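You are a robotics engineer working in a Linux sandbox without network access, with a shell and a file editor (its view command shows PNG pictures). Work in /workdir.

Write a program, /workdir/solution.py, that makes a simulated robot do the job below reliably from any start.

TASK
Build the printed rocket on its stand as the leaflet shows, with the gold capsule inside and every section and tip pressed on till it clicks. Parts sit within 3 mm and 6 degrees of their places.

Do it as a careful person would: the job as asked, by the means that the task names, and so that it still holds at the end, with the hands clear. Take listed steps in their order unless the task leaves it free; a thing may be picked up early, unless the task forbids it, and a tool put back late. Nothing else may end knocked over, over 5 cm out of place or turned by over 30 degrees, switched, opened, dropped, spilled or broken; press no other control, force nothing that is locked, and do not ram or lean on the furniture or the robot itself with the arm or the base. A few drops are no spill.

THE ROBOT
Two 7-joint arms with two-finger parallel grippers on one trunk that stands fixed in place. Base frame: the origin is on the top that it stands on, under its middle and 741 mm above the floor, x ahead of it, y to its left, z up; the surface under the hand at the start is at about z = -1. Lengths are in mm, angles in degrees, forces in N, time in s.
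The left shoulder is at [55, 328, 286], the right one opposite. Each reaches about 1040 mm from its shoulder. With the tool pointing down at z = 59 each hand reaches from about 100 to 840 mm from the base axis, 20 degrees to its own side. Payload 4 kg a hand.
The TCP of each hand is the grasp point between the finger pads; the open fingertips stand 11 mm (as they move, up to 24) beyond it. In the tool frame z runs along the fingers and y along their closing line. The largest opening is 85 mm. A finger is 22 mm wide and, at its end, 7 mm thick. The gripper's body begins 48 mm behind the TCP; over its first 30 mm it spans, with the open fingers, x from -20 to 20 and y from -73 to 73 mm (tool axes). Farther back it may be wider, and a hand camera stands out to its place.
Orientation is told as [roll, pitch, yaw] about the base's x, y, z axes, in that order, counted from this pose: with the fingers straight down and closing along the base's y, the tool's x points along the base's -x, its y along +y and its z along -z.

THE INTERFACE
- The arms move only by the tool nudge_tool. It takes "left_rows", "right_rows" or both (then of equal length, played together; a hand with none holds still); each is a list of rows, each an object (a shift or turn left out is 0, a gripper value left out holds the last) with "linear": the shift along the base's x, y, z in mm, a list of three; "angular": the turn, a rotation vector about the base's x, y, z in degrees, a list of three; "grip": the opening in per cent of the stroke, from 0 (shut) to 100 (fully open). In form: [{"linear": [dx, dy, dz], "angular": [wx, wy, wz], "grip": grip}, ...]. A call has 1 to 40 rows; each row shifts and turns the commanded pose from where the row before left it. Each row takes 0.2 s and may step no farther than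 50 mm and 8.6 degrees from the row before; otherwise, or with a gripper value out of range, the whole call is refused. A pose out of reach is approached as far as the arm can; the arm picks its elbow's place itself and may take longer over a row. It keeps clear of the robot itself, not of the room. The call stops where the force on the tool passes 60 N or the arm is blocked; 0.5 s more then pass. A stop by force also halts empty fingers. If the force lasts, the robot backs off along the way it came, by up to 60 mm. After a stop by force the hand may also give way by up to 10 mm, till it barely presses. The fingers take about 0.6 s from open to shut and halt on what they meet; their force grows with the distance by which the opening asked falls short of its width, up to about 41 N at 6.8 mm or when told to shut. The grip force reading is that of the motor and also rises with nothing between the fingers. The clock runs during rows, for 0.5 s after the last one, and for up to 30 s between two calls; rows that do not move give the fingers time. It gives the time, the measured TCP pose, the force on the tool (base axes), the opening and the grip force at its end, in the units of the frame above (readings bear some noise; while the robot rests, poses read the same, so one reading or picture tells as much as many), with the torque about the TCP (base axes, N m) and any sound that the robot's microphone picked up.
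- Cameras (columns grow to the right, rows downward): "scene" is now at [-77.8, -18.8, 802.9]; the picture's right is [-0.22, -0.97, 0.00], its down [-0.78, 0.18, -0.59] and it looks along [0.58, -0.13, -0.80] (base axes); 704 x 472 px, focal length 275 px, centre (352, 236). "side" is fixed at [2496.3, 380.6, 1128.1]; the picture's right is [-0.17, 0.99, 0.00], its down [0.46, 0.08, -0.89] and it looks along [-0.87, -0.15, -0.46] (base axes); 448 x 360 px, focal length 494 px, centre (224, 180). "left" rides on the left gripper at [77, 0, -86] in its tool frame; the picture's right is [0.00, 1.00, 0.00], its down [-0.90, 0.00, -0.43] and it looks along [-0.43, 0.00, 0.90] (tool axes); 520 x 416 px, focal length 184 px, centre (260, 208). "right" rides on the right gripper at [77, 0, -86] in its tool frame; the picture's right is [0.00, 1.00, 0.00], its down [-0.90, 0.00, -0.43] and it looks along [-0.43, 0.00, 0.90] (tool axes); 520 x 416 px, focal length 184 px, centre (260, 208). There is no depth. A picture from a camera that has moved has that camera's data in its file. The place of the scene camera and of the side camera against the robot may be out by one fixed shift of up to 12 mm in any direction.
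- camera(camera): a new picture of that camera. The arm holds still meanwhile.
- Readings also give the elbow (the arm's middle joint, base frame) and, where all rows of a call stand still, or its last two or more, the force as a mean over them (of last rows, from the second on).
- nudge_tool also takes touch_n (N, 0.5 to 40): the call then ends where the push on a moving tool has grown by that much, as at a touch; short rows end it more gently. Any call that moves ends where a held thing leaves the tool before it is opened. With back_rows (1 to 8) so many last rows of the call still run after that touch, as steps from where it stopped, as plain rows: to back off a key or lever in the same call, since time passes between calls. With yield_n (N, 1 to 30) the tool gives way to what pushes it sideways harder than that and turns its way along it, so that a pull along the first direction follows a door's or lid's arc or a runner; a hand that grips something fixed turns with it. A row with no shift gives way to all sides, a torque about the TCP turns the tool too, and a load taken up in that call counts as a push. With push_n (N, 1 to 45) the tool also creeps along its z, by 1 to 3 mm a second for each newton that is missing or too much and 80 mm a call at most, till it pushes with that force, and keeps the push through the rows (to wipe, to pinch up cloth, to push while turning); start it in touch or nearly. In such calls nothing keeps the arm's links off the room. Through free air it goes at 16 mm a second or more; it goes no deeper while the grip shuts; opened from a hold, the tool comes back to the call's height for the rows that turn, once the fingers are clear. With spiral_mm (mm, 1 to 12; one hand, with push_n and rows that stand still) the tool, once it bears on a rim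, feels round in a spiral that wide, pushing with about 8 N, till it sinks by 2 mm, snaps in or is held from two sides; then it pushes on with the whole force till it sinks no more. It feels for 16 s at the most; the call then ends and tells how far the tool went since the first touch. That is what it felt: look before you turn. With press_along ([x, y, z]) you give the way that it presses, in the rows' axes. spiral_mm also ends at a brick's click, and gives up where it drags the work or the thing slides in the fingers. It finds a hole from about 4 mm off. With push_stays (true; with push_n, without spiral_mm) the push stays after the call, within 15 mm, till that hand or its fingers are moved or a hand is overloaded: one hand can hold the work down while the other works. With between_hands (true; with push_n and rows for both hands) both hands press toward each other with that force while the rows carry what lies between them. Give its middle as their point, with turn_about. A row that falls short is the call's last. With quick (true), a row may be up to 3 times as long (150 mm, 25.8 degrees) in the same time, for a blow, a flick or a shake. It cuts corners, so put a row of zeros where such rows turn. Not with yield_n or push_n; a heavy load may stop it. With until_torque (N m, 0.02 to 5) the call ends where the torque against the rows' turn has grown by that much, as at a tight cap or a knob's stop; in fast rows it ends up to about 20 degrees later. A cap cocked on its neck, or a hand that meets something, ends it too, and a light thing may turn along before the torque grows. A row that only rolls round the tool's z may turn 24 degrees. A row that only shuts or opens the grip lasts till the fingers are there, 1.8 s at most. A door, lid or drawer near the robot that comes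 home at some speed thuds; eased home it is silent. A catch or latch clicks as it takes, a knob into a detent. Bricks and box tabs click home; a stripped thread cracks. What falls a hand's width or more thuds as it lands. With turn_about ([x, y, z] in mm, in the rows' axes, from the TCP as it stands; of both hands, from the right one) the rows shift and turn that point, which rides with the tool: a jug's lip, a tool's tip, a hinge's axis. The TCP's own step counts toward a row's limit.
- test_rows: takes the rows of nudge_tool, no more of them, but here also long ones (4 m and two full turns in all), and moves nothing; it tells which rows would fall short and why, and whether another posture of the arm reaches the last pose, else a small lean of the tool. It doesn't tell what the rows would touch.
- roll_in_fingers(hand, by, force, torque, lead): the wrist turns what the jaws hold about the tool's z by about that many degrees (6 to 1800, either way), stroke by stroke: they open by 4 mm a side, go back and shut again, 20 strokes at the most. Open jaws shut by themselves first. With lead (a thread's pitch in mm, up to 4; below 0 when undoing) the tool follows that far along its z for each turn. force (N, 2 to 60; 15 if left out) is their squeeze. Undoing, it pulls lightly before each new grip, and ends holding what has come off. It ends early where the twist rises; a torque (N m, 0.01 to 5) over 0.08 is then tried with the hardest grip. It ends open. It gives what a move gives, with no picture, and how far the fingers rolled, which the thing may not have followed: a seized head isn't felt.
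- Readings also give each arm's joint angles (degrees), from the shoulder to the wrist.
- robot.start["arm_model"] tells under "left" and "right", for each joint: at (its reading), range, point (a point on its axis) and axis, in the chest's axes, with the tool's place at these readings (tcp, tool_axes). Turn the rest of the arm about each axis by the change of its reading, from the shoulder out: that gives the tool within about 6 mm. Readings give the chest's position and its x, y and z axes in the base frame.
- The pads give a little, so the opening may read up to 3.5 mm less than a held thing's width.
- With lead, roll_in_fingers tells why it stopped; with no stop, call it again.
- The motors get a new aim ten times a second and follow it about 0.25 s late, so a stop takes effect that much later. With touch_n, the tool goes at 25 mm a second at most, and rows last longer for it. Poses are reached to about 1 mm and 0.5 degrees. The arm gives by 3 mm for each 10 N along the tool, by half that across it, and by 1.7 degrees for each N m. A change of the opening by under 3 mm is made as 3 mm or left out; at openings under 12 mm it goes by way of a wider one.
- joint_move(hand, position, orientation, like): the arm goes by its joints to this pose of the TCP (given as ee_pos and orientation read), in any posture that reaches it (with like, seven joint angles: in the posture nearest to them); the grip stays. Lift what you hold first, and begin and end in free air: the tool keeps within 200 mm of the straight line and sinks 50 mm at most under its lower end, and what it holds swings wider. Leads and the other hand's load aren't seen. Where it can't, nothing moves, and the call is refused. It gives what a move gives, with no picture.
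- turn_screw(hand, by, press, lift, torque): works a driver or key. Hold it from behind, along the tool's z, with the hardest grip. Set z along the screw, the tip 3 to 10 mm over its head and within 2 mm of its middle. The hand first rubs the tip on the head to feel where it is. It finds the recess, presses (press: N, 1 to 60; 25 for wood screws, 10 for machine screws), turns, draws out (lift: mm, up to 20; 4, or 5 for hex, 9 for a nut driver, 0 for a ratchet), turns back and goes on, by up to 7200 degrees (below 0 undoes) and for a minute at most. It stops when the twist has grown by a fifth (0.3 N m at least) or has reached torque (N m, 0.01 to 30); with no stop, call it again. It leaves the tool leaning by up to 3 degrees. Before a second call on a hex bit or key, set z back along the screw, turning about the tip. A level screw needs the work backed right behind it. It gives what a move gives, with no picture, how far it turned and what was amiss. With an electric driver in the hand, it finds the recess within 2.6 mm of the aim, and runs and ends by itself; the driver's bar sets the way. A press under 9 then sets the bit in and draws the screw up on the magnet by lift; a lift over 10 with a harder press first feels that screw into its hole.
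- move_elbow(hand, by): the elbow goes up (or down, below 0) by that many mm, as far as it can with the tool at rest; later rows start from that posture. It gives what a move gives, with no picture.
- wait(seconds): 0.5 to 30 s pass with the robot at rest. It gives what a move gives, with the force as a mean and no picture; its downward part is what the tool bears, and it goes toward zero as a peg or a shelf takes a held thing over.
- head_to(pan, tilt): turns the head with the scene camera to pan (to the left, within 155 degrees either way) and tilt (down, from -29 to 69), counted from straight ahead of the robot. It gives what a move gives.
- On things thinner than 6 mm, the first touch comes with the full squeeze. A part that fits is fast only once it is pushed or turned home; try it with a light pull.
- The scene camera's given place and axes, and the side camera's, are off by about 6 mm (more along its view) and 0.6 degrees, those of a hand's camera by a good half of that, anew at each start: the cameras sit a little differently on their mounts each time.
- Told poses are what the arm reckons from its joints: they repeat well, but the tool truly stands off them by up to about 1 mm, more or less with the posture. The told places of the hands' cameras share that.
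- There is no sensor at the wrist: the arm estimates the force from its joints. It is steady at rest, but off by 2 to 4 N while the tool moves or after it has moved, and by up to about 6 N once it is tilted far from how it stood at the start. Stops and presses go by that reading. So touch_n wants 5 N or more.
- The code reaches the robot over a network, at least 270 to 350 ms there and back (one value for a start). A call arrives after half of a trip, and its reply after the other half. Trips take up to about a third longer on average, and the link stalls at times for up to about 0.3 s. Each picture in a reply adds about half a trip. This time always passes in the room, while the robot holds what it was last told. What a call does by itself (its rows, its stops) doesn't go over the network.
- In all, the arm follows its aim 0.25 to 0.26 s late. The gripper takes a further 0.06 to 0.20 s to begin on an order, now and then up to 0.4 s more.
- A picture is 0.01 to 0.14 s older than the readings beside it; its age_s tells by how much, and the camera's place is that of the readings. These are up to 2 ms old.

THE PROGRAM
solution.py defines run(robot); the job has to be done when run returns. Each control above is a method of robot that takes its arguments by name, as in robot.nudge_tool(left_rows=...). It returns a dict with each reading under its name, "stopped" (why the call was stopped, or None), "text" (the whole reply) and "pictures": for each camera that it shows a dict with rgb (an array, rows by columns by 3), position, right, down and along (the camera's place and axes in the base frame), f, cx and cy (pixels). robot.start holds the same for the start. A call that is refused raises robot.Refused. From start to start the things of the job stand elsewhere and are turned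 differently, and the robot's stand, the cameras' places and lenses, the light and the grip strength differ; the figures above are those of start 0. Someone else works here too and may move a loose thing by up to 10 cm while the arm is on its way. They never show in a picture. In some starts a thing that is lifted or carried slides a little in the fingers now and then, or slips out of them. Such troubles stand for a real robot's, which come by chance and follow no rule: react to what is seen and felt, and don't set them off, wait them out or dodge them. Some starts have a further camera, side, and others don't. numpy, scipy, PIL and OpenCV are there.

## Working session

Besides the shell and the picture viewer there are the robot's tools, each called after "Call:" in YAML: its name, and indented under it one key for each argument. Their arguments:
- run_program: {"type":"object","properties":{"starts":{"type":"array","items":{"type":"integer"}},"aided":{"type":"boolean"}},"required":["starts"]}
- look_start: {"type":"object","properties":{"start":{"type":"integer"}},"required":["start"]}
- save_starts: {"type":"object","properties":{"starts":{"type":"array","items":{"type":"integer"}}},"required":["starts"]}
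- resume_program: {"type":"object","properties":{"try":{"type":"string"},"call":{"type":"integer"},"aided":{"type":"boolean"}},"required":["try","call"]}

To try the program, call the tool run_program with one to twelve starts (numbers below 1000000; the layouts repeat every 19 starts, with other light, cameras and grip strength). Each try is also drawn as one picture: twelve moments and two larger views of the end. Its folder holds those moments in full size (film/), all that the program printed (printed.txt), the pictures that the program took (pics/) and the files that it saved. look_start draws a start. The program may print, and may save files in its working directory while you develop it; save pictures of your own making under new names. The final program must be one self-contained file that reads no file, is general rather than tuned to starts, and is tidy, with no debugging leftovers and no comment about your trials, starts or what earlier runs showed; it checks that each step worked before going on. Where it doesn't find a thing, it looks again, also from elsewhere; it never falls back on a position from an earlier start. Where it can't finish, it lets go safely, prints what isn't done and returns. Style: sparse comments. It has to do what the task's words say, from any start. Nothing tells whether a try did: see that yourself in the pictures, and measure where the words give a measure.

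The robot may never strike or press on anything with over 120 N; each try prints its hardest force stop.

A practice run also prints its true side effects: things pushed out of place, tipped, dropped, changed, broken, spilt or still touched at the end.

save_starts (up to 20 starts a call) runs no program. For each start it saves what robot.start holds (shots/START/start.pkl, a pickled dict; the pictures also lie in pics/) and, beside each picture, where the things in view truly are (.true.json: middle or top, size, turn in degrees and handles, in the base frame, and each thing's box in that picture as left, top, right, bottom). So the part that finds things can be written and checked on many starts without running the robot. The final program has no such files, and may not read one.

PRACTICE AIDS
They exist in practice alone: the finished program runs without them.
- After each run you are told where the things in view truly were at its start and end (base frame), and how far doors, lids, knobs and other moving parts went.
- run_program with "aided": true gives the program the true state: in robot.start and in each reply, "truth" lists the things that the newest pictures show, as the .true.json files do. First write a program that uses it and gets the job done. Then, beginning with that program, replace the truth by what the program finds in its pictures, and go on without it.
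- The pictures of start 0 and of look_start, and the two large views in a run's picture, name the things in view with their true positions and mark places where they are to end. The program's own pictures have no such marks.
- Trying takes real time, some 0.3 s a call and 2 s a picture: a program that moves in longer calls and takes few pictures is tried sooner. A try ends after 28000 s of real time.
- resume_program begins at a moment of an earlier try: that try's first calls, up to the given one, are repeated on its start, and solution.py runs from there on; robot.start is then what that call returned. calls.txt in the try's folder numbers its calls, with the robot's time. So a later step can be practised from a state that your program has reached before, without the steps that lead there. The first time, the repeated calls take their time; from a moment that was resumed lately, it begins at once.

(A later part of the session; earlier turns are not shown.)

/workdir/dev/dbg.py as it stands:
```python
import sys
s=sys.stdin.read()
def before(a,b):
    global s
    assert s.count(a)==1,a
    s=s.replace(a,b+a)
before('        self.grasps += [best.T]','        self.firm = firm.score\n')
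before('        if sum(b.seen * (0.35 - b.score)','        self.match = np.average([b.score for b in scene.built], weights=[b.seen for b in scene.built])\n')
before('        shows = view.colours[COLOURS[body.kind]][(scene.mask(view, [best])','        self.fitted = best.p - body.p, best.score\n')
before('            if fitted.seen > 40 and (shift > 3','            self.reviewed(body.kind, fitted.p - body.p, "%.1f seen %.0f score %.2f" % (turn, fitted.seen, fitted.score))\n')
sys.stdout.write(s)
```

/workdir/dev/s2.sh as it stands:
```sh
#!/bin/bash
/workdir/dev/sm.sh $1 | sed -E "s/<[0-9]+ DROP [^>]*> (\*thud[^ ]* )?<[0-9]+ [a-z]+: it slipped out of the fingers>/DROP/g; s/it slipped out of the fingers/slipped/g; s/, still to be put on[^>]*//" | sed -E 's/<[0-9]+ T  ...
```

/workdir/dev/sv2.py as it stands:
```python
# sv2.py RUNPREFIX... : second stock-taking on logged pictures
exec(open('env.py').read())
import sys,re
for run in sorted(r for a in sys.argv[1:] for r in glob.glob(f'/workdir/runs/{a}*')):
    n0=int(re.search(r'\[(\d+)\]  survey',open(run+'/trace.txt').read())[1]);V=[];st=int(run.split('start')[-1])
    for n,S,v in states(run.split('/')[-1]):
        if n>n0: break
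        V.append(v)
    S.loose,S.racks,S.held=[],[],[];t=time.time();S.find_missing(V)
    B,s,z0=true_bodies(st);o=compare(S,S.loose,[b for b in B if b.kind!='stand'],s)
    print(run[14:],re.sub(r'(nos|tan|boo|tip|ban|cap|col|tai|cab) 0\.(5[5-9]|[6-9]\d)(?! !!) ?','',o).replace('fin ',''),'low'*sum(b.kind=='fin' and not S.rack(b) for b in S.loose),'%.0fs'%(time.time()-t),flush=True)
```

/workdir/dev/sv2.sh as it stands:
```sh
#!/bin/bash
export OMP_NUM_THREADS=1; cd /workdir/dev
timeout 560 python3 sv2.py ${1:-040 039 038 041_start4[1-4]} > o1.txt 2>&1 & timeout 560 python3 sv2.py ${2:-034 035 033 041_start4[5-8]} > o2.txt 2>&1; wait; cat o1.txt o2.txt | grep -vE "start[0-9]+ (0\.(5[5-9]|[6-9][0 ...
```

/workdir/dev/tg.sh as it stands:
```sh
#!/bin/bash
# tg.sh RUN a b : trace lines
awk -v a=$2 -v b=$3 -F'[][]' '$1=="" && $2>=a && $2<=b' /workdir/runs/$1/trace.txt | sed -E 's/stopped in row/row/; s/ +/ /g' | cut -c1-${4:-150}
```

```bash
cd /workdir/dev && ./sv2.sh "043 040 038" "034 035 041"; ./tg.sh 043_start1001 330 372 150; ./tg.sh 043_start1001 521 545 130
```

```text
038_start26 0.62 0.68 0.56 0.47   16s
043_start1001 0.73 0.75 0.68 0.69 cab 0.77 !!548mm/90 MISSING cabin  9s
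043_start1003 0.81 0.82 0.81 0.63 !!7mm/0  low 9s
043_start1009 nos 0.43 !!3mm/21 0.76 0.77 0.74 0.73   14s
043_start1012 0.72 0.74 0.74 0.74 tip 0.53   13s
034_start16 0.52 0.52 0.49 !!4mm/0 0.48 tip 0.48 ban 0.52   18s
035_start42 0.66 0.71 0.64 0.74 ban 0.53 cap 0.54 cab 0.47  28s
041_start46 0.64 0.58 0.59 0.54   11s
40
[332] confirm -> True tip [ 214.2 -232.8 16.1] yaw -107.7 tilt 114.0 q0.85
[334] confirm -> True tip [ 214.4 -233. 16.2] yaw -107.4 tilt 114.0 q0.84
[335] lower -> short 0.2 off [-0.3 0.5] at [ 221.4 -209.2 25.9] F [ 1.4 -1.5 0.7] op 35.6 t 689 
[337] check_held -> False [ 6.8 -0. 26.2] ax [-49.7 -0. -28.5] score 0.57/0.57
[338] TRUTH held err [-1.2 0.9 0.3] tilt 114/114 booster tip
[338] pick -> True at [ 221.4 -208.9 114.2] F [ 1.2 -0.6 0.5] op 22.7 t 694 
[341] check_held -> True [ 9.4 0. 29.1] ax [-46.2 0. -33.9] score 0.87/0.03
[342] TRUTH held err [-0.7 -0.7 2. ] tilt 6/5 booster tip
[343] check_held -> False [ 9.3 0.1 28.9] ax [-46.2 0. -33.9] score 0.70/0.70
[343] sight_rocket -> 0.62 drift [ 0.5 0.1 -1. ] stand [ 569.5 -224.1] 28.8 own [-0.4 0.1] 0.0
[344] TRUTH held err [-0.1 -0. 1. ] tilt 0/12 booster tip
[345] check_held -> False [ 9.3 0.1 29. ] ax [-46.2 0.1 -33.9] score 0.70/0.70
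[345] sight_rocket -> 0.62 drift [ 0.1 -0. -1.6] stand [ 569. -224.] 28.7 own [-0.3 0.1] -0.0
[346] TRUTH held err [-0.4 -1. 0.3] tilt 0/11 booster tip
[347] lower -> short 5.1 off [ 0.3 -0.6] at [ 565. -176.3 123.6] F [ 0.5 -1. 5.6] op 22.7 t 714 
[353] push -> 19 sunk 2.0 off [0.1 0.3] at [ 564.8 -175.4 121.6] F [ 0.9 -1.3 0.8] op 22.7 t 725 
[363] push -> 36 sunk 4.8 off [-0.1 0.5] at [ 564.6 -175.2 116.8] F [0. 0.1 2. ] op 22.7 t 743 
[366] sight_rocket -> 0.57 drift [-0.1 0. -1.3] stand [ 569.4 -224.1] 28.4 own [0. 0.] 0.0
[366] PRINT tip: the tip is not on its seat
[366] recover 
[367] add =========== tip
[367] search 
[521] add =========== cabin
[521] stage 
[521] pick cabin [401.4 239. 23.1] yaw 0.1 tilt 90.0 q0.82 right cost 124 lean 33/30 w 46.6
[525] confirm -> True cabin [401.4 239. 23.1] yaw 0.1 tilt 90.0 q0.82
[527] confirm -> False cabin [401.4 239. 23.1] yaw 0.1 tilt 90.0 q0.82
[528] pick -> False at [393.9 235.4 295.7] F [-0.6 0.8 0.4] op 58.3 t 1092 
[528] add =========== cabin
[528] search 
[538] inspect -> False 
```

```bash
cd /workdir; ls; ls dev dev/src; wc -l dev/src/*.py; cat dev/mk.sh; cat dev/s3.sh
```

```text
dev
pics
runs
shots
solution.py
start0
dev:
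a.png
an1.py
an2.py
cl.py
col.pkl
d1.py
d2.py
d3.py
d4.py
d5.py
dbg.py
drop.py
e.py
e1.py
e2.py
e3.py
e4.py
e5.py
e6.py
e7.py
e8.py
ed.py
env.py
fails_033_start12.pkl
fails_033_start9.pkl
fake.py
fv.pkl
fv.py
geo.py
hard.pkl
hv.pkl
hv.py
hv2.py
k0.py
kin0.py
lg.py
lib0.py
lint.py
log.pkl
m0.png
m1.png
m15.py
m2.png
miss.py
mk.sh
mont.py
montage.py
o1.txt
o2.txt
ov.py
p1.py
pr.sh
pv.py
q.py
rb.pkl
rb0.py
rb1.py
rb2.py
rb3.py
rec.py
rp.py
s2.sh
s3.sh
sm.sh
src
src_021
src_022
src_032
src_035
src_038b
src_041
src_043
sv.py
sv2.py
sv2.sh
sv3.py
t.py
t2.py
t3.py
t4.py
t5.py
t6.py
tc.py
tg.sh
tips.py
tips2.py
tmp
tr.py
truth.py
two.sh
vz.py
wb.pkl
wb.py
x0.py
x1.py
x2.py
x3.py
x4.py
xp.py
xr.py

dev/src:
a_base.py
b_shape.py
c_parts.py
d_fit.py
e_arm.py
f_space.py
g_rig.py
h_scene.py
i_plan.py
j_job.py
    88 dev/src/a_base.py
    89 dev/src/b_shape.py
    73 dev/src/c_parts.py
   227 dev/src/d_fit.py
    72 dev/src/e_arm.py
    68 dev/src/f_space.py
   271 dev/src/g_rig.py
   301 dev/src/h_scene.py
   144 dev/src/i_plan.py
   682 dev/src/j_job.py
  2015 total
#!/bin/bash
cd /workdir/dev; (cat src/*.py | python3 dbg.py; cat rec.py "$@") > ../solution.py; python3 -c "exec(open('../solution.py').read())"
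#!/bin/bash
# only the unusual steps
/workdir/dev/s2.sh $1 | python3 -c "
import sys,re
s=sys.stdin.read()
s=re.sub(r'\|\d+:tip [LR]\d+/\d+ (p19/[\d.]+ )?\*\d+ (p19/[\d.]+ )?p36/-?[\d.]+ (?=\|)','',s)
s=re.sub(r'\|\d+:(tip|nos) stage [LR]\d+/\d+ (?=\|)','',s)
s=re.sub(r'(\|\d+:nos [LR]\d+/\d+ )?<\d+ The rocket is built.>','OK',s)
print('\n'.join(l[:${2:-700}] for l in re.sub(r'== \d+_start(\d+)\n',r'\1 ',s).strip().split('\n')))"
```

```bash
cd /workdir/dev/src; cat j_job.py
```

```text
# ---------------------------------------------------------------- the job

ORDER = ["tail", *["fin"] * 4, "collar", "booster", "booster", "tip", "tip", "tank", "band", "cabin", "capsule", "nose"]
# How a part goes onto its base, and the force with which the fingers that hold it push it down.
SLIDES, CLICKS, TIGHT = 12, 20, 36
Joint = collections.namedtuple("Joint", "base seats depth fit")
JOINTS = {
    "tail": Joint("stand", [pose((0, 0, 22))], 14, SLIDES),
    "fin": Joint("tail", [turned(Z, a) @ pose((13.5, 0, 6)) for a in (0, 90, 180, 270)], 44, SLIDES),
    "collar": Joint("tail", [pose((0, 0, 50))], 8, CLICKS),
    "booster": Joint("stand", [pose((k, k, 22)) for k in (PIN, -PIN)], 16, SLIDES),
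    "tip": Joint("booster", [pose((0, 0, 62))], 7, TIGHT),
    "tank": Joint("collar", [pose((0, 0, 13))], 8, CLICKS),
    "band": Joint("tank", [pose((0, 0, 36))], 8, CLICKS),
    "cabin": Joint("band", [pose((0, 0, 13))], 8, CLICKS),
    "capsule": Joint("cabin", [pose((0, 0, 26))], 8, SLIDES),
    "nose": Joint("cabin", [pose((0, 0, 26))], 8, CLICKS),
}
PROBES = np.array([(0, 0, 0), (0, 0, 0), (1, 0, 0), (-1, 0, 0), (0, 1, 0), (0, -1, 0), (2, 0, 0), (-2, 0, 0)])
SURVEY = [(480, -230), (200, -200), (220, 80), (520, 80), (800, 120), (820, -170)]
SEARCH = lattice((150, 400, 650, 880), (-520, -290, -50, 200, 400), [0])


class Job:
    def __init__(self, robot):
        self.rig = Rig(robot)
        shoulders = [arm.shoulder for arm in self.rig.arms.values()]
        self.scene = Scene({**self.rig.mounts, "scene": np.eye(4)}, shoulders)
        starts = [p for h in HANDS for p in spine(self.rig.arms[h], self.rig.joints(h))]
        self.outline = np.vstack([*(disc(*p[:2], 60) for p in starts), disc(-100, 0, 60),
                                  *(disc(x, p[1], 90) for p in shoulders for x in (p[0], 280))])
        self.hand, self.calibrated, self.not_home, self.located, self.misses = "right", set(), [], False, 0
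        self.lost_at = self.grasps = self.table = None

    def space(self, without=None):
        scene = self.scene
        solids = scene.solids([b for b in scene.bodies() if b is not without])
        if not scene.built:
            solids.append(np.array(box((-300, 1300), (-800, 800), (LEAFLET.high[2] + 10,))))
        return Space(scene.floor, solids, self.outline, scene.wall_side())

    def hands(self):
        """The hands to work with: not one that has found no way out of its corner."""
        return [h for h in HANDS if h == "right" or h in self.calibrated or len(self.rig.dead_ends[h]) < 2]

    def other_hand(self):
        return max(self.hands(), key=lambda h: h != self.hand)

    def planner(self, without=None):
        handicaps = {h: 8 * (h != self.hand) + 8 * (h == "left") + 8 * (h not in self.calibrated) for h in self.hands()}
        return Planner(self.rig, self.space(without), self.scene.scale, handicaps, 40 * bool(without))

    def look(self):
        view = self.rig.look(self.hand)
        view.held = list(self.scene.held)
        return view

    def travel(self, q):
        loads = [self.scene.points(b, b.shape.corners[::3]) for b in self.scene.held]
        self.rig.travel(self.hand, q, self.space(), loads)

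    def use(self, hand):
        if hand != self.hand:
            self.park()
            self.hand = hand
        if hand not in self.calibrated:
            self.calibrate([])

    def park(self):
        if any(end is self.rig.parked[self.hand] for end in self.rig.dead_ends[self.hand]):
            self.choose_parking(self.hand, self.planner())
        self.travel(self.rig.parked[self.hand])
        return True

    def choose_parking(self, hand, planner):
        side = self.rig.arms[hand].shoulder[1]
        places = lattice((160, 240, 280), np.array([0.9, 1, 1.3, 1.6]) * side, [325])
        options = [(0.1 * p[0] - 0.1 * abs(p[1]) - sum(0.3 * min(400, norm((p - b.p)[:2])) for b in self.scene.built),
                    pose(p, tool_axes(yaw))) for p in places for yaw in range(0, 360, 45)]
        q = planner.best(hand, options, 85)[2]
        self.rig.parked[hand] = self.rig.joints(hand) if q is None else q

    # ------------------------------------------------------------ looking round

    def look_at(self, spot, distance, planner, wish=lambda R: 0):
        options, mount, space = [], self.scene.mounts[self.hand][:3, 3], planner.space
        for yaw, lean in lattice(range(0, 360, 30), (0, 20, 40, -20)):
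            R = tool_axes(yaw, lean)
            T = pose(spot - R @ (mount + distance * unit((-0.15, 0, 1))), R)
            rise = max(0, 22 - space.headroom(apply(T, np.vstack(hand_points(85)))))
            hidden = space.above(np.linspace(spot, apply(T, mount) + rise * Z, 40)[4:], 0) < 0
            options.append((wish(R) + 0.3 * abs(lean) + 0.1 * rise + 40 * hidden, shifted(T, rise * Z)))
        q = planner.best(self.hand, options, 85)[2]
        if q is None:
            return []
        self.travel(q)
        return [self.look()]

    def look_round(self, spot):
        """Close views of a spot from different sides."""
        planner, views = self.planner(), []

        def sameness(R):
            turn = min([norm(to_rotvec(R @ v.tool[:3, :3].T)) for v in views] + [150])
            tilt = min([angle_between(R[:, 2], v.tool[:3, 2]) for v in views] + [45])
            return 0.3 * (150 - turn) + 1.2 * (45 - tilt)

        self.rig.grip(self.hand, 85)
        for _ in range(3):
            views += self.look_at(spot, 200, planner, sameness) or self.look_at(spot, 330, planner, sameness)
        return views

    def get_clear(self):
        """Finds the leaflet in the first pictures, raises both hands over it and parks the left one."""
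        rig, scene, pictures = self.rig, self.scene, self.rig.last["pictures"]
        overview = View("scene", pictures["scene"], rig.camera_pose(pictures["scene"]), 0)
        scene.find_leaflet([overview, *(rig.view(h, pictures[h]) for h in HANDS)])
        self.widen_outline([(570, 150), (570, -290)], 130)
        planner = self.planner()
        for hand in HANDS:
            rise = 4 - planner.space.headroom(apply(rig.tool(hand), hand_points(85)[0]))
            if rise > 0:
                rig.shift(hand, rise * Z)
            rig.duck(hand)
        self.choose_parking("left", planner)
        try:
            rig.travel("left", rig.parked["left"], planner.space)
        except Failed:
            rig.parked["left"] = rig.joints("left")

    def overview(self, distance):
        planner = self.planner()
        self.rig.grip(self.hand, 85)
        return [view for x, y in SURVEY for view in self.look_at(np.array([x, y, 0]), distance, planner)]

    def survey(self):
        """Finds the leaflet, the stand and the parts; the parts once more when the camera's mount is known."""
        rig, scene = self.rig, self.scene
        scene.mounts.update(rig.mounts)
        scene.scale, scene.floor, scene.built, scene.loose, scene.racks = 1.0, -4.0, [], [], []
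        views = [self.look()] + self.overview(rig.random.uniform(400, 450))
        scene.find_leaflet(views)
        scene.find_stand(views)
        scene.find_leaflet(views)
        self.take_stock(views)
        self.take_stock(views + self.calibrate(views))
        self.choose_parking("right", self.planner())

    def take_stock(self, views):
        scene = self.scene
        scene.loose, scene.racks = [], []
        scene.find_missing(views)
        for body in scene.loose:
            body.sure = bool(scene.rack(body)) if body.kind == "fin" else abs(body.axis[2] - RESTS[body.kind][0][2, 2]) < 0.45
        places = [b.p[:2] for b in scene.loose + scene.built]
        self.widen_outline(places, 160)
        self.table = ConvexHull(places + [arm.shoulder[:2] for arm in self.rig.arms.values()])

    def find_rocket(self):
        """Finds the stand anew, and takes along what has been built on it."""
        scene, built = self.scene, self.scene.built
        scene.built = []
        try:
            stand = scene.find("stand", self.overview(self.rig.random.uniform(380, 450)), 0.25, built[0].p)
        finally:
            scene.built = built
        if stand:
            move = pose((stand.p - built[0].p) * (1, 1, 0) + built[0].p, stand.T[:3, :3])
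            move = max((move @ turned(Z, a) @ inv(built[0].T) for a in (0, 180)), key=np.trace)
            for body in built:
                body.T = move @ body.T

    def widen_outline(self, places, radius):
        """Takes in the room around those places, short of the wall, and more of it on the side away from the wall."""
        points, way = np.vstack([disc(p[0], p[1], radius) for p in places]), self.scene.wall_side()[0]
        for leaflet in self.scene.leaflet:
            points -= np.maximum(0, (points - leaflet.p) @ way - 190)[:, None] * way
        shoulders = [disc(*arm.shoulder[:2], 90) for arm in self.rig.arms.values()]
        self.outline = np.vstack([self.outline, points, np.vstack([points, *shoulders]) - 250 * way * Y])
        self.outline = self.outline[ConvexHull(self.outline[:, :2]).vertices]

    def calibrate(self, views):
        """Finds the true mount of the hand's camera from close views of the stand; gives those views."""
        scene, first = self.scene, not self.calibrated
        stand = scene.built[0] if first else scene.built[0].moved(scene.built[0].T)
        others, near = [b for b in scene.bodies() if b.kind != "stand"], self.look_round(stand.p + 20 * Z)
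        for reaches in ((12, 8, 6, 4, 3), (3, 2, 1.5, 1.5)):
            scene.fit([(v, stand) for v in views + near], {stand: [2, 2, 2, 0, 0, 2]}, others, reaches,
                      camera=MOUNT_SPREAD, scale=0.02 * first, drift=0.3)
        for view in near:
            scene.fit([(view, stand)], {}, others, [1.5])
            if stand.score < 0.35:
                scene.mounts[self.hand], self.located = self.rig.mounts[self.hand], False
                raise Failed(f"the {self.hand} camera does not show the stand as expected")
        scene.floor = scene.built[0].p[2]
        self.calibrated.add(self.hand)
        return near

    def inspect(self, kind, spot, body=None):
        """Looks closely at how a part lies near spot, or whether a lost one lies there."""
        scene, views = self.scene, self.look_round(spot)
        if len(views) < 2 and body:
            self.widen_outline([spot], 160)
            self.use(self.other_hand())
            views = self.look_round(spot) or views
        if not views:
            return False
        scene.loose = [b for b in scene.loose if b is not body]
        for view in views:
            scene.forget_moved(view)
        hints = [shifted(self.seat_pose(*s), dz * Z) @ turned(Z, spin) for s in self.open_seats(kind)
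                 for dz in range(0, JOINTS[kind].depth, 6) for spin in range(0, 90 if kind == "tail" else 1, 15)]
        body = scene.examine(kind, spot, views, hints + [rack.T for rack in scene.racks if kind == "fin"])
        if body:
            body.sure = body.inspected = True
            scene.loose.append(body)
            self.widen_outline([body.p], 160)
        scene.find_missing(views, 0.55)
        return body is not None

    def search(self, kind):
        """Looks for a lost part, first where it was last known and then all over the table."""
        scene, lost_at, self.lost_at = self.scene, self.lost_at, None
        if lost_at is not None and self.inspect(kind, lost_at * (1, 1, 0) + 20 * Z):
            return
        for hand, distance in ((self.hand, 330), (self.other_hand(), 280)):
            self.use(hand)
            self.rig.grip(hand, 85)
            planner, here, views = self.planner(), self.rig.tool(hand)[:3, 3], []
            spots = SEARCH + self.rig.random.uniform(-40, 40, 3) * (1, 1, 0)
            for spot in sorted(spots[planner.space.within(spots[:, None]) > 50], key=lambda p: norm(p - here)):
                for view in self.look_at(spot, distance, planner):
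                    views.append(view)
                    scene.forget_moved(view)
                    scene.find_missing(views[-4:], 0.45)
                if kind not in scene.missing():
                    return self.widen_outline([b.p for b in scene.loose], 160)
            evidence = {v: scene.evidence(v, kind, scene.bodies()) for v in views}
            if any(self.inspect(kind, spot) for spot, _ in itertools.islice(scene.sightings(kind, evidence), 3)):
                return

    def doubt(self, body, why):
        """Takes a sighting for a trick of the light, so that the part is looked for elsewhere."""
        self.scene.loose.remove(body)
        self.scene.phantoms.append(self.scene.middle(body))
        self.lost_at, self.misses = None, 0
        raise Failed(f"what seems to be the {body.kind} {why}")

    # ------------------------------------------------------------ picking and setting down

    def rise(self, space, least=0.0):
        """Straight up till the hand and its load are clear for travel."""
        rig, hand = self.rig, self.hand
        loads = [self.scene.points(b, b.shape.corners) for b in self.scene.held]
        height = 4 - space.headroom(apply(rig.aims[hand], np.vstack([*hand_points(round(rig.opening(hand))), *loads])))
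        if max(height, least) > 1:
            rig.shift(hand, max(height, least) * Z, 22, ease=1)

    def pick(self, body, plan, space):
        """Takes up a loose part; gives False where it no longer lies as the plan had it."""
        rig, scene, hand = self.rig, self.scene, plan.hand
        rig.tried.append(plan.source)
        self.misses += 1
        if self.misses > 4:
            self.doubt(body, "cannot be got hold of")
        self.use(hand)
        rig.grip(hand, plan.opening)
        self.travel(plan.over_source)
        self.lost_at, body.sure, on_body = body.p, False, inv(body.T) @ plan.source
        view = self.look()
        there = scene.confirm(body, view, not body.inspected)
        scene.refresh(view)
        if not there or body not in scene.loose or not self.planner(body).fits(body.T @ on_body, plan.opening - 2, 1):
            return False
        lowest = apply(plan.source, hand_points(round(plan.opening))[0])[:, 2].min()
        gap = scene.points(body, body.shape.corners)[:, 2].max() + 8 - lowest
        rig.line(hand, shifted(body.T @ on_body, gap * Z), 20)
        if not scene.confirm(body, self.look(), False):
            self.rise(space)
            return False
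        grasp = body.T @ on_body
        if norm(grasp[:2, 3] - rig.tool(hand)[:2, 3]) > 1.5:
            rig.line(hand, shifted(grasp, gap * Z))
        if rig.lower(hand, grasp, 5, 8) > 2.5:
            raise Failed(f"the fingers met something beside the {body.kind}")
        rig.grip(hand, 0)
        if abs(rig.opening(hand) + 0.7 - plan.width) > 3:
            raise Failed(f"the fingers did not close on the {body.kind} as planned")
        scene.loose.remove(body)
        in_hand = shifted(inv(plan.grasp), (inv(rig.tool(hand)) @ grasp)[:3, 3] * (1, 0, 1))
< truncated lines 293-392 >
...planner.transfer(body, [b.T for b in poses], False, 200, leeway)
            if plan:
                fallback = fallback or (plan, [b.T for b in poses])
                upright = [b.T for b in self.lying_at(kind, np.eye(3), spot) if max(R[2, 2], body.axis[2]) < 0.9]
                targets = [b.T for b in poses
                           if on_rim or planner.transfer(b, seats, True, 200) or planner.transfer(b, upright, False, 200)]
                plan = planner.transfer(body, targets, False, 100 * leeway, leeway)
                if plan:
                    break
        else:
            if not fallback:
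                return self.drag(body, planner)
            plan, targets = fallback
        if self.pick(body, plan, planner.space):
            self.set_down(targets, planner)

    def hover(self, points, opening, planner, way=np.zeros(3)):
        """Takes the fingertips over one of the points, with room to move on by way; gives the tool's pose on it."""
        axes = [tool_axes(yaw, lean) for yaw, lean in lattice(range(0, 360, 15), (0, 8, -8, 16, -16, 24, -24, 40))]
        tools = [pose(p - R[:, 2] * fingertip(opening), R) for p in points for R in axes]
        options = [(3 * slant(T[:3, :3]), T) for T in tools
                   if not way.any() or all(planner.fits(shifted(T, k * way), opening) for k in (0, 0.5, 1))]
        plans = {h: planner.best(h, options, opening) for h in planner.handicaps}
        hand = min(plans, key=lambda h: plans[h][0] + planner.handicaps[h])
        _, tool, q = plans[hand]
        if q is not None:
            self.use(hand)
            self.rig.grip(hand, opening)
            self.travel(q)
        return tool

    def drag(self, body, planner):
        """Draws a part that the fingers cannot get round toward open room, with their tips on its top."""
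        rig, scene, space, middle = self.rig, self.scene, planner.space, self.scene.middle(body)
        corners, ways, outward = scene.points(body, body.shape.corners), disc(0, 0, 36), middle - scene.built[0].p
        wish = outward if norm(outward[:2]) < 110 else self.table.points.mean(0) @ np.eye(2, 3) - middle
        crowding = [np.mean([space.height(corners + k * way, 3) > corners[:, 2].min() + 1 for k in (0.3, 0.6, 1)])
                    - 0.2 * unit(way) @ unit(wish) + 0.1 * rig.random.random() for way in ways]
        tops = middle + np.vstack([0 * Z, disc(0, 0, 7)[::4]])
        tops[:, 2] = Space(scene.floor, scene.solids([body]), self.outline, scene.wall_side()).height(tops, 0)
        for way in ways[np.argsort(crowding)[:5]]:
            tool = self.hover(tops[tops[:, 2] > middle[2]], 0, planner, way)
            if tool is not None:
                rig.line(self.hand, shifted(tool, 12 * Z), 15)
                rig.lower(self.hand, shifted(tool, -9 * Z), 1, 5)
                rig.shift(self.hand, -3 * Z, 1.5)
                rig.shift(self.hand, way - 2 * Z, 3, touch_n=20)
                body.sure = False
                return self.release()
        self.doubt(body, "is out of reach")

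    # ------------------------------------------------------------ assembling

    def seat_pose(self, base, seat):
        return base.T @ pose(seat[:3, 3] * self.scene.scale, seat[:3, :3])

    def open_seats(self, kind):
        built, joint = self.scene.built, JOINTS[kind]
        return [(base, seat) for base in built if base.kind == joint.base for seat in joint.seats
                if all(norm(b.p - self.seat_pose(base, seat)[:3, 3]) > 8 for b in built if b.kind == kind)]

    def sight_rocket(self, view, part):
        """Ties the rocket as built so far to the view; gives a copy of one part with its play fitted too."""
        scene, own = self.scene, part.moved(part.T)
        scene.fit([(view, b) for b in scene.built], {tuple(scene.built): [1.5, 1.5, 0, 0, 0, 1.5]},
                  scene.bodies() + scene.held, drift=(0.7, 0.7, 0.4))
        if sum(b.seen * (0.35 - b.score) for b in scene.built) > 30:
            self.located = False
            raise Failed("the rocket is not where it was")
        own.T, others = part.T, [b for b in scene.bodies() + scene.held if b is not part]
        scene.fit([(view, own)], {own: [0.4, 0.4, 0, 0, 0, 2 * (part.kind in ("tail", "fin"))]}, others, (3, 2, 1.5))
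        return own

    def insert(self, seats, planner):
        """Lines the held part up over its seat and lowers it in; gives its pose there."""
        rig, scene, hand, held = self.rig, self.scene, self.hand, self.scene.held[0]
        T, view = self.carry([self.seat_pose(*s) for s in seats], planner)
        base, _ = min(seats, key=lambda s: norm(self.seat_pose(*s)[:3, 3] - T[:3, 3]))
        on_base, joint, as_planned = inv(base.T) @ T, JOINTS[held.kind], held.axis
        depth, seen = joint.depth * scene.scale, self.sight_rocket(view, base)

        def aim(height, offset=0.0):
            return shifted(seen.T @ on_base @ inv(held.T), height * Z + offset - view.drift)

        def check_grasp(view):
            if self.check_held(view) and angle_between(held.axis, as_planned) > 7:
                raise Failed(f"the {held.kind} has turned in the fingers")

        over = max([depth] + [scene.points(b, b.shape.high)[2] - T[2, 3] for b in scene.built if b.kind == "capsule"]) + 4
        rig.line(hand, aim(over + 2), 15)
        for i, offset in enumerate(PROBES @ T[:3, :3].T):
            for _ in range(3):
                view = self.look()
                check_grasp(view)
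                seen = self.sight_rocket(view, base)
                miss = norm(aim(over)[:2, 3] - rig.tool(hand)[:2, 3])
                rig.line(hand, aim(over, offset), 5, settle=3)
                if miss < 3:
                    break
            if self.enter(aim(0, offset), depth, joint.fit, i):
                return base.T @ on_base
            rig.line(hand, aim(over), 5)
        raise Failed(f"the {held.kind} does not go in")

    def enter(self, home, depth, fit, attempt):
        """Lowers the tool toward the pose home, where the held part is that deep in its seat; tells whether it went in."""
        rig, hand = self.rig, self.hand
        unloaded, sunk = rig.force(hand), 0
        if rig.lower(hand, shifted(home, (depth - 4) * Z)) > 1.8 and (fit == TIGHT or fit == CLICKS and attempt % 3 == 2):
            sunk = rig.push(hand, home, 19 + 2 * attempt if fit == TIGHT else 14 + attempt, unloaded)
        if (rig.tool(hand) - home)[2, 3] > depth - 2.2 and not (fit == TIGHT and sunk > 0.7):
            return False
        if fit == TIGHT:
            rig.push(hand, home, fit, unloaded)
        elif not rig.snapped and (rig.lower(hand, shifted(home, -2.5 * Z), 2.5) > 4 or fit == CLICKS):
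            rig.push(hand, rig.tool(hand), fit, unloaded)
        return fit != SLIDES or (rig.tool(hand) - home)[2, 3] < max(depth - 9, depth / 2 + 2)

    def verify(self, body):
        """Looks whether a part that was let go is on its seat, and how high; if not, it counts as lost."""
        scene, view, best = self.scene, self.look(), body.moved(body.T)
        self.sight_rocket(view, body)
        others = [b for b in scene.bodies() if b is not body]
        for height in np.arange(0, JOINTS[body.kind].depth + 2, 3):
            fitted = body.moved(shifted(body.T, height * Z))
            if height < 7 or best.score < 0.6:
                scene.fit([(view, fitted)], {fitted: [0.5, 0.5, 2, 0, 0, 2]}, others, (3, 2, 1.5))
            best = fitted if fitted.score > best.score + 0.02 else best
        shows = view.colours[COLOURS[body.kind]][(scene.mask(view, [best]) > 0) & ~scene.covered(view, [])]
        if best.score < 0.4 or shows.sum() <= 0.2 * shows.size or norm((best.p - body.p)[:2]) > 3.5:
            raise Failed(f"the {body.kind} is not on its seat")
        return best.p[2] - body.p[2]

    def press(self, body, height, force):
        """Presses a part that stands that high over its seat home, from above."""
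        rig, scene = self.rig, self.scene
        opening, top = {"nose": 16, "tip": 8}.get(body.kind, 0), body.shape.high * Z + 14 * X * (body.kind == "fin")
        if opening:
            top = np.interp(opening / 2 / scene.scale, *body.shape.lathes[0][1][::-1].T) * Z
        tool = self.hover([scene.points(body, top) + height * Z], opening, self.planner(body))
        if tool is None:
            raise Failed(f"the {body.kind} cannot be reached from above")
        view, hand = self.look(), self.hand
        tool = shifted(tool, -body.p)
        tool = shifted(tool, self.sight_rocket(view, body).p - view.drift)
        rig.line(hand, shifted(tool, 9 * Z), 10, settle=3)
        unloaded = rig.force(hand)
        if any(rig.lower(hand, shifted(tool, -beyond * Z)) > 1 for beyond in (5, 9 + max(height, 0))):
            rig.push(hand, tool, force, unloaded)
        self.release(20)

    def drive_home(self, body, height):
        clicks = JOINTS[body.kind].fit != SLIDES
        for force in (44, 52, 0) if clicks else (12, 0):
            if clicks and self.rig.snapped:
                return
            height = self.verify(body) if height is None else height
            if not clicks and height < 4:
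                return
            if force:
                self.press(body, height, force)
            height = None
        self.not_home.append(body.kind)

    def found_seated(self, body, seats):
        """The pose on a seat of a lost part that has come to rest over it, or None."""
        for T in seats:
            offset = inv(T) @ body.T
            if offset[2, 2] > 0.985 and norm(offset[:2, 3]) < 3 and -3 < offset[2, 3] < JOINTS[body.kind].depth + 2:
                return T @ turned(Z, heading(offset[:3, 0]) * (body.kind == "tail"))
        return None

    def add(self, kind):
        """One attempt at the next part of that kind; tells whether it is on."""
        scene = self.scene
        for phantoms in (scene.phantoms, [], []):
            if kind in scene.missing():
                scene.phantoms = phantoms
                self.search(kind)
        if kind in scene.missing():
            raise Lost(f"the {kind} was not found anywhere")
        for body in [b for b in scene.loose if b.kind == kind and not b.sure]:
            self.inspect(kind, scene.middle(body), body)
        parts, seats = [b for b in scene.loose if b.kind == kind], self.open_seats(kind)
        if not parts:
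            raise Failed(f"the {kind} is not where it seemed to be")
        targets = [self.seat_pose(*s) for s in seats]
        for body in [b for b in parts if norm((scene.middle(b) - scene.built[0].p)[:2]) < 95] or parts:
            planner, T = self.planner(body), self.found_seated(body, targets)
            plan = planner.transfer(body, targets, True)
            if plan or T is not None:
                break
        else:
            self.stage(body, targets, planner)
            return False
        if T is not None:
            scene.loose.remove(body)
            return self.secure(Body(kind, T), body.p[2] - T[2, 3])
        self.rig.snapped = False
        if not self.pick(body, plan, planner.space):
            return False
        return self.secure(Body(kind, self.insert(seats, planner)))

    def secure(self, body, height=None):
        """Lets go of a part on its seat and sees to it that it is home; if that fails, it counts as lost."""
        self.scene.built.append(body)
        try:
            self.release()
            self.drive_home(body, height)
        except Failed:
            self.scene.built.remove(body)
            self.lost_at = body.p
            raise
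        self.lost_at, self.rig.tried = None, []
        return True

    def recover(self, attempt):
        """Sets down whatever the hand still holds, and raises the hand."""
        rig, scene = self.rig, self.scene
        if scene.held and not rig.held_width:
            scene.held, self.lost_at = [], rig.tool(self.hand)[:3, 3]
            rig.robot.wait(seconds=2)
        if not scene.held:
            return self.release()
        planner, held = self.planner(), scene.held[0]
        rig.unload(self.hand)
        self.rise(planner.space)
        rests, lift = (RESTS[held.kind], 0) if attempt < 2 else ([(rig.tool(self.hand) @ held.T)[:3, :3]], 3 * (attempt - 2))
        self.set_down([b.T for spot in self.free_spots(planner, 2 + attempt) for R in rests
                       for b in self.lying_at(held.kind, R, spot, lift)], planner)

    def persist(self, name, step, attempts):
        """Tries a step till it gives True, freeing the hand after each failure."""
        for _ in range(attempts):
            try:
                if not self.located:
                    self.find_rocket() if self.calibrated else self.survey()
                    self.located = True
                if step():
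                    return True
            except (Failed, self.rig.robot.Refused) as failure:
                print(f"{name}: {failure}")
                if not self.free_hand() or isinstance(failure, Lost):
                    break
        return False

    def free_hand(self):
        for attempt in range(6):
            try:
                self.recover(attempt)
                return True
            except (Failed, self.rig.robot.Refused) as failure:
                print(f"letting go: {failure}")
        return False

    def review(self):
        """Looks the finished rocket over from several sides and names what is amiss."""
        scene = self.scene
        views = self.look_round(scene.built[0].p + 90 * Z)
        scene.fit([(v, b) for v in views for b in scene.built], {}, scene.bodies(), drift=1.5)
        for body in scene.built:
            fitted = body.moved(body.T)
            scene.fit([(v, fitted) for v in views], {fitted: [2, 2, 2, 2, 2, 2 * has_heading(body)]},
                      [b for b in scene.bodies() if b is not body])
            shift, turn = norm(fitted.p - body.p), norm(to_rotvec((fitted.T @ inv(body.T))[:3, :3]))
            if fitted.seen > 40 and (shift > 3 or turn > 6 or fitted.score < 0.25):
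                print(f"Not sure: the {body.kind} seems {shift:.1f} mm and {turn:.0f} degrees off its place.")
        return True

    def build(self):
        self.get_clear()
        todo = list(ORDER)
        while todo and self.persist(todo[0], lambda: self.add(todo[0]), 14):
            todo.pop(0)
        if not todo:
            self.persist("last look", self.review, 2)
        if self.located and not self.scene.held:
            self.persist("parking", self.park, 2)
        if todo:
            print("Not done, still to be put on:", ", ".join(todo))
        if self.not_home:
            print("Not done, pressed on but not home:", ", ".join(self.not_home))
        if not todo and not self.not_home:
            print("The rocket is built.")


def run(robot):
    try:
        Job(robot).build()
    except (Failed, robot.Refused) as failure:
        print(f"Not done, the rocket could not be begun: {failure}")
```

```bash
cd /workdir/dev/src; sed -n 290,395p j_job.py
```

```text
            raise Failed(f"the fingers did not close on the {body.kind} as planned")
        scene.loose.remove(body)
        in_hand = shifted(inv(plan.grasp), (inv(rig.tool(hand)) @ grasp)[:3, 3] * (1, 0, 1))
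        rolls = range(-40, 41, 10) if body.kind == "tail" else [0]
        self.grasps, scene.held = [in_hand @ turned(Z, roll) for roll in rolls], [Body(body.kind, in_hand, hand)]
        rig.held_width, self.misses = rig.opening(hand), 0
        self.check_held(self.look())
        self.rise(space)
        return True

    def check_held(self, view):
        """Fits the held part; tells whether it has slid in the fingers."""
        scene, held = self.scene, self.scene.held[0]

        def fitted(T, slide, turn, reaches=(12, 8, 4, 2, 1.5), swell=0.1):
            body, spin = held.moved(T), 0.3 + 3 * abs(held.axis) * (held.kind == "tail")
            scene.fit([(view, body)], {body: [slide, 0.3, slide, spin[0], turn, spin[2]]}, scene.built, reaches, swell=swell)
            return body

        best = firm = max((fitted(T, 0.3, 0.5, (3, 2, 1.5), 0.2) for T in self.grasps), key=lambda b: b.score)
        pivot, least = pose((0, 0, fingertip(view.opening) - 8)), firm.score + 0.06
        points, normals, outline = scene.visible_edges(view, firm, [*scene.built, view.gripper])
        starts = lattice((-6, 0, 6), (0, 6, 12), (-12, 0, 12), [4], [8]) if firm.score < 0.45 else []
        for dx, dz, turn, *slack in [(0, 0, 0, 0.7, 2), (0, 0, 0, 3, 8), *starts]:
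            slid = fitted(shifted(pivot @ turned(Y, turn) @ inv(pivot) @ firm.T, (dx, 0, dz)), *slack)
            before, after = (view.pixels(apply(scene.to_camera(view, b), points[outline])) for b in (firm, slid))
            moved = abs(np.sum((after - before) * normals[outline], 1)).max(initial=0)
            unseen = min(5, abs((slid.p - firm.p) @ unit(firm.p - scene.mounts[view.hand][:3, 3])))
            merit = slid.score - 0.01 * norm(slid.p - firm.p) - 0.045 * unseen - 0.006 * angle_between(slid.axis, firm.axis)
            if merit > least and slid.score > max(0.28 + 0.72 * firm.score, 0.5) and moved > 1.5:
                best, least = slid, merit
        self.grasps += [best.T] * (best is not firm)
        before, held.T, held.score = held.p, best.T, best.score
        return norm(held.p - before) > 2

    def carry(self, targets, planner):
        """Takes the held part over one of the targets; gives the part's pose there."""
        held = self.scene.held[0]
        for _ in range(4):
            grasp = inv(held.T)
            options = [(slant((T @ grasp)[:3, :3], 75), T @ grasp) for target in targets for T in copies(held.kind, target)]
            for leeway in (0, 1):
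                _, tool, q = planner.best(self.hand, options, self.rig.opening(self.hand) + 9,
                                          planner.load(held.kind, grasp), leeway=leeway)
                if q is not None:
                    break
            else:
                raise Failed(f"the {held.kind} cannot be put there as it is held")
            self.travel(q)
            view = self.look()
            if not self.check_held(view):
                return tool @ inv(grasp), view
        raise Failed(f"the {held.kind} does not stay put in the fingers")

    def release(self, least=0.0):
        rig, scene = self.rig, self.scene
        rig.unload(self.hand)
        rig.held_width, scene.held = None, []
        rig.grip(self.hand, max(14, rig.opening(self.hand) + 8))
        self.rise(self.space(), least)

    def free_spots(self, planner, count):
        """Open places on the table among the parts, within easy reach."""
        space, shoulder, edges = planner.space, self.rig.arms["right"].shoulder, self.table.equations
        spots = lattice(range(100, 700, 15), range(-450, 300, 15), [0])
        spots = spots[(spots[:, :2] @ edges[:, :2].T + edges[:, 2]).max(1) < -10]
        free = cv2.distanceTransform(np.uint8(space.maps[0] < space.floor + 1), cv2.DIST_L2, 3)
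        room = free[tuple(np.int32(spots[:, :2] - space.CORNER).T)]
        cost, chosen = 0.1 * abs(norm(spots[:, :2] - shoulder[:2]) - 450) - np.minimum(room, 100), []
        for T in self.rig.tried:
            cost += 20 * (norm(spots[:, :2] - T[:2, 3]) < 70)
        for i in np.argsort(cost):
            if room[i] > 42 and len(chosen) < count and all(norm(spots[i] - c) > 80 for c in chosen):
                chosen.append(spots[i])
        return chosen

    def lying_at(self, kind, R, spot, lift=0.0):
        yaws = range(0, 360, 30) if kind == "fin" or abs(R[2, 2]) < 0.99 else range(0, 90 if kind == "tail" else 1, 15)
        return [self.scene.resting(kind, rot(Z, yaw) @ R, spot, lift) for yaw in yaws]

    def set_down(self, targets, planner):
        rig, scene, held = self.rig, self.scene, self.scene.held[0]
        T, view = self.carry(targets, planner)
        scene.refresh(view)
        body = Body(held.kind, T)
        if self.space().above(scene.points(body, held.shape.corners), 2) < -2:
            raise Failed("the place to set it down is taken")
        rig.line(self.hand, shifted(T, 12 * Z) @ inv(held.T), 20)
        rig.lower(self.hand, shifted(T, -8 * Z) @ inv(held.T))
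        rig.unload(self.hand)
        self.lost_at, body.sure = body.p, any(abs(R[2, 2] - T[2, 2]) < 0.03 for R in RESTS[body.kind])
        scene.loose.append(body)
        self.release()

    def stage(self, body, seats, planner):
        """Moves a part that cannot be seated from where it lies to a place or a side from which it can."""
        kind, fallback = body.kind, None
        rests = sorted((R for R in RESTS[kind] if R[2, 2] > -0.9), key=lambda R: (R[2, 2] < 0.9, abs(R[2, 2] - body.axis[2])))
        for leeway, R, spot in itertools.product((0, 1), rests, self.free_spots(planner, 3)):
            # A lying tip is stood up on the rim of its base, from where it rights itself.
            on_rim = kind == "tip" and R[2, 2] > 0 > body.axis[2]
            poses = self.lying_at(kind, rot(Y, 22 * on_rim) @ R, spot, 2 * on_rim)
            plan = planner.transfer(body, [b.T for b in poses], False, 200, leeway)
            if plan:
                fallback = fallback or (plan, [b.T for b in poses])
                upright = [b.T for b in self.lying_at(kind, np.eye(3), spot) if max(R[2, 2], body.axis[2]) < 0.9]
```

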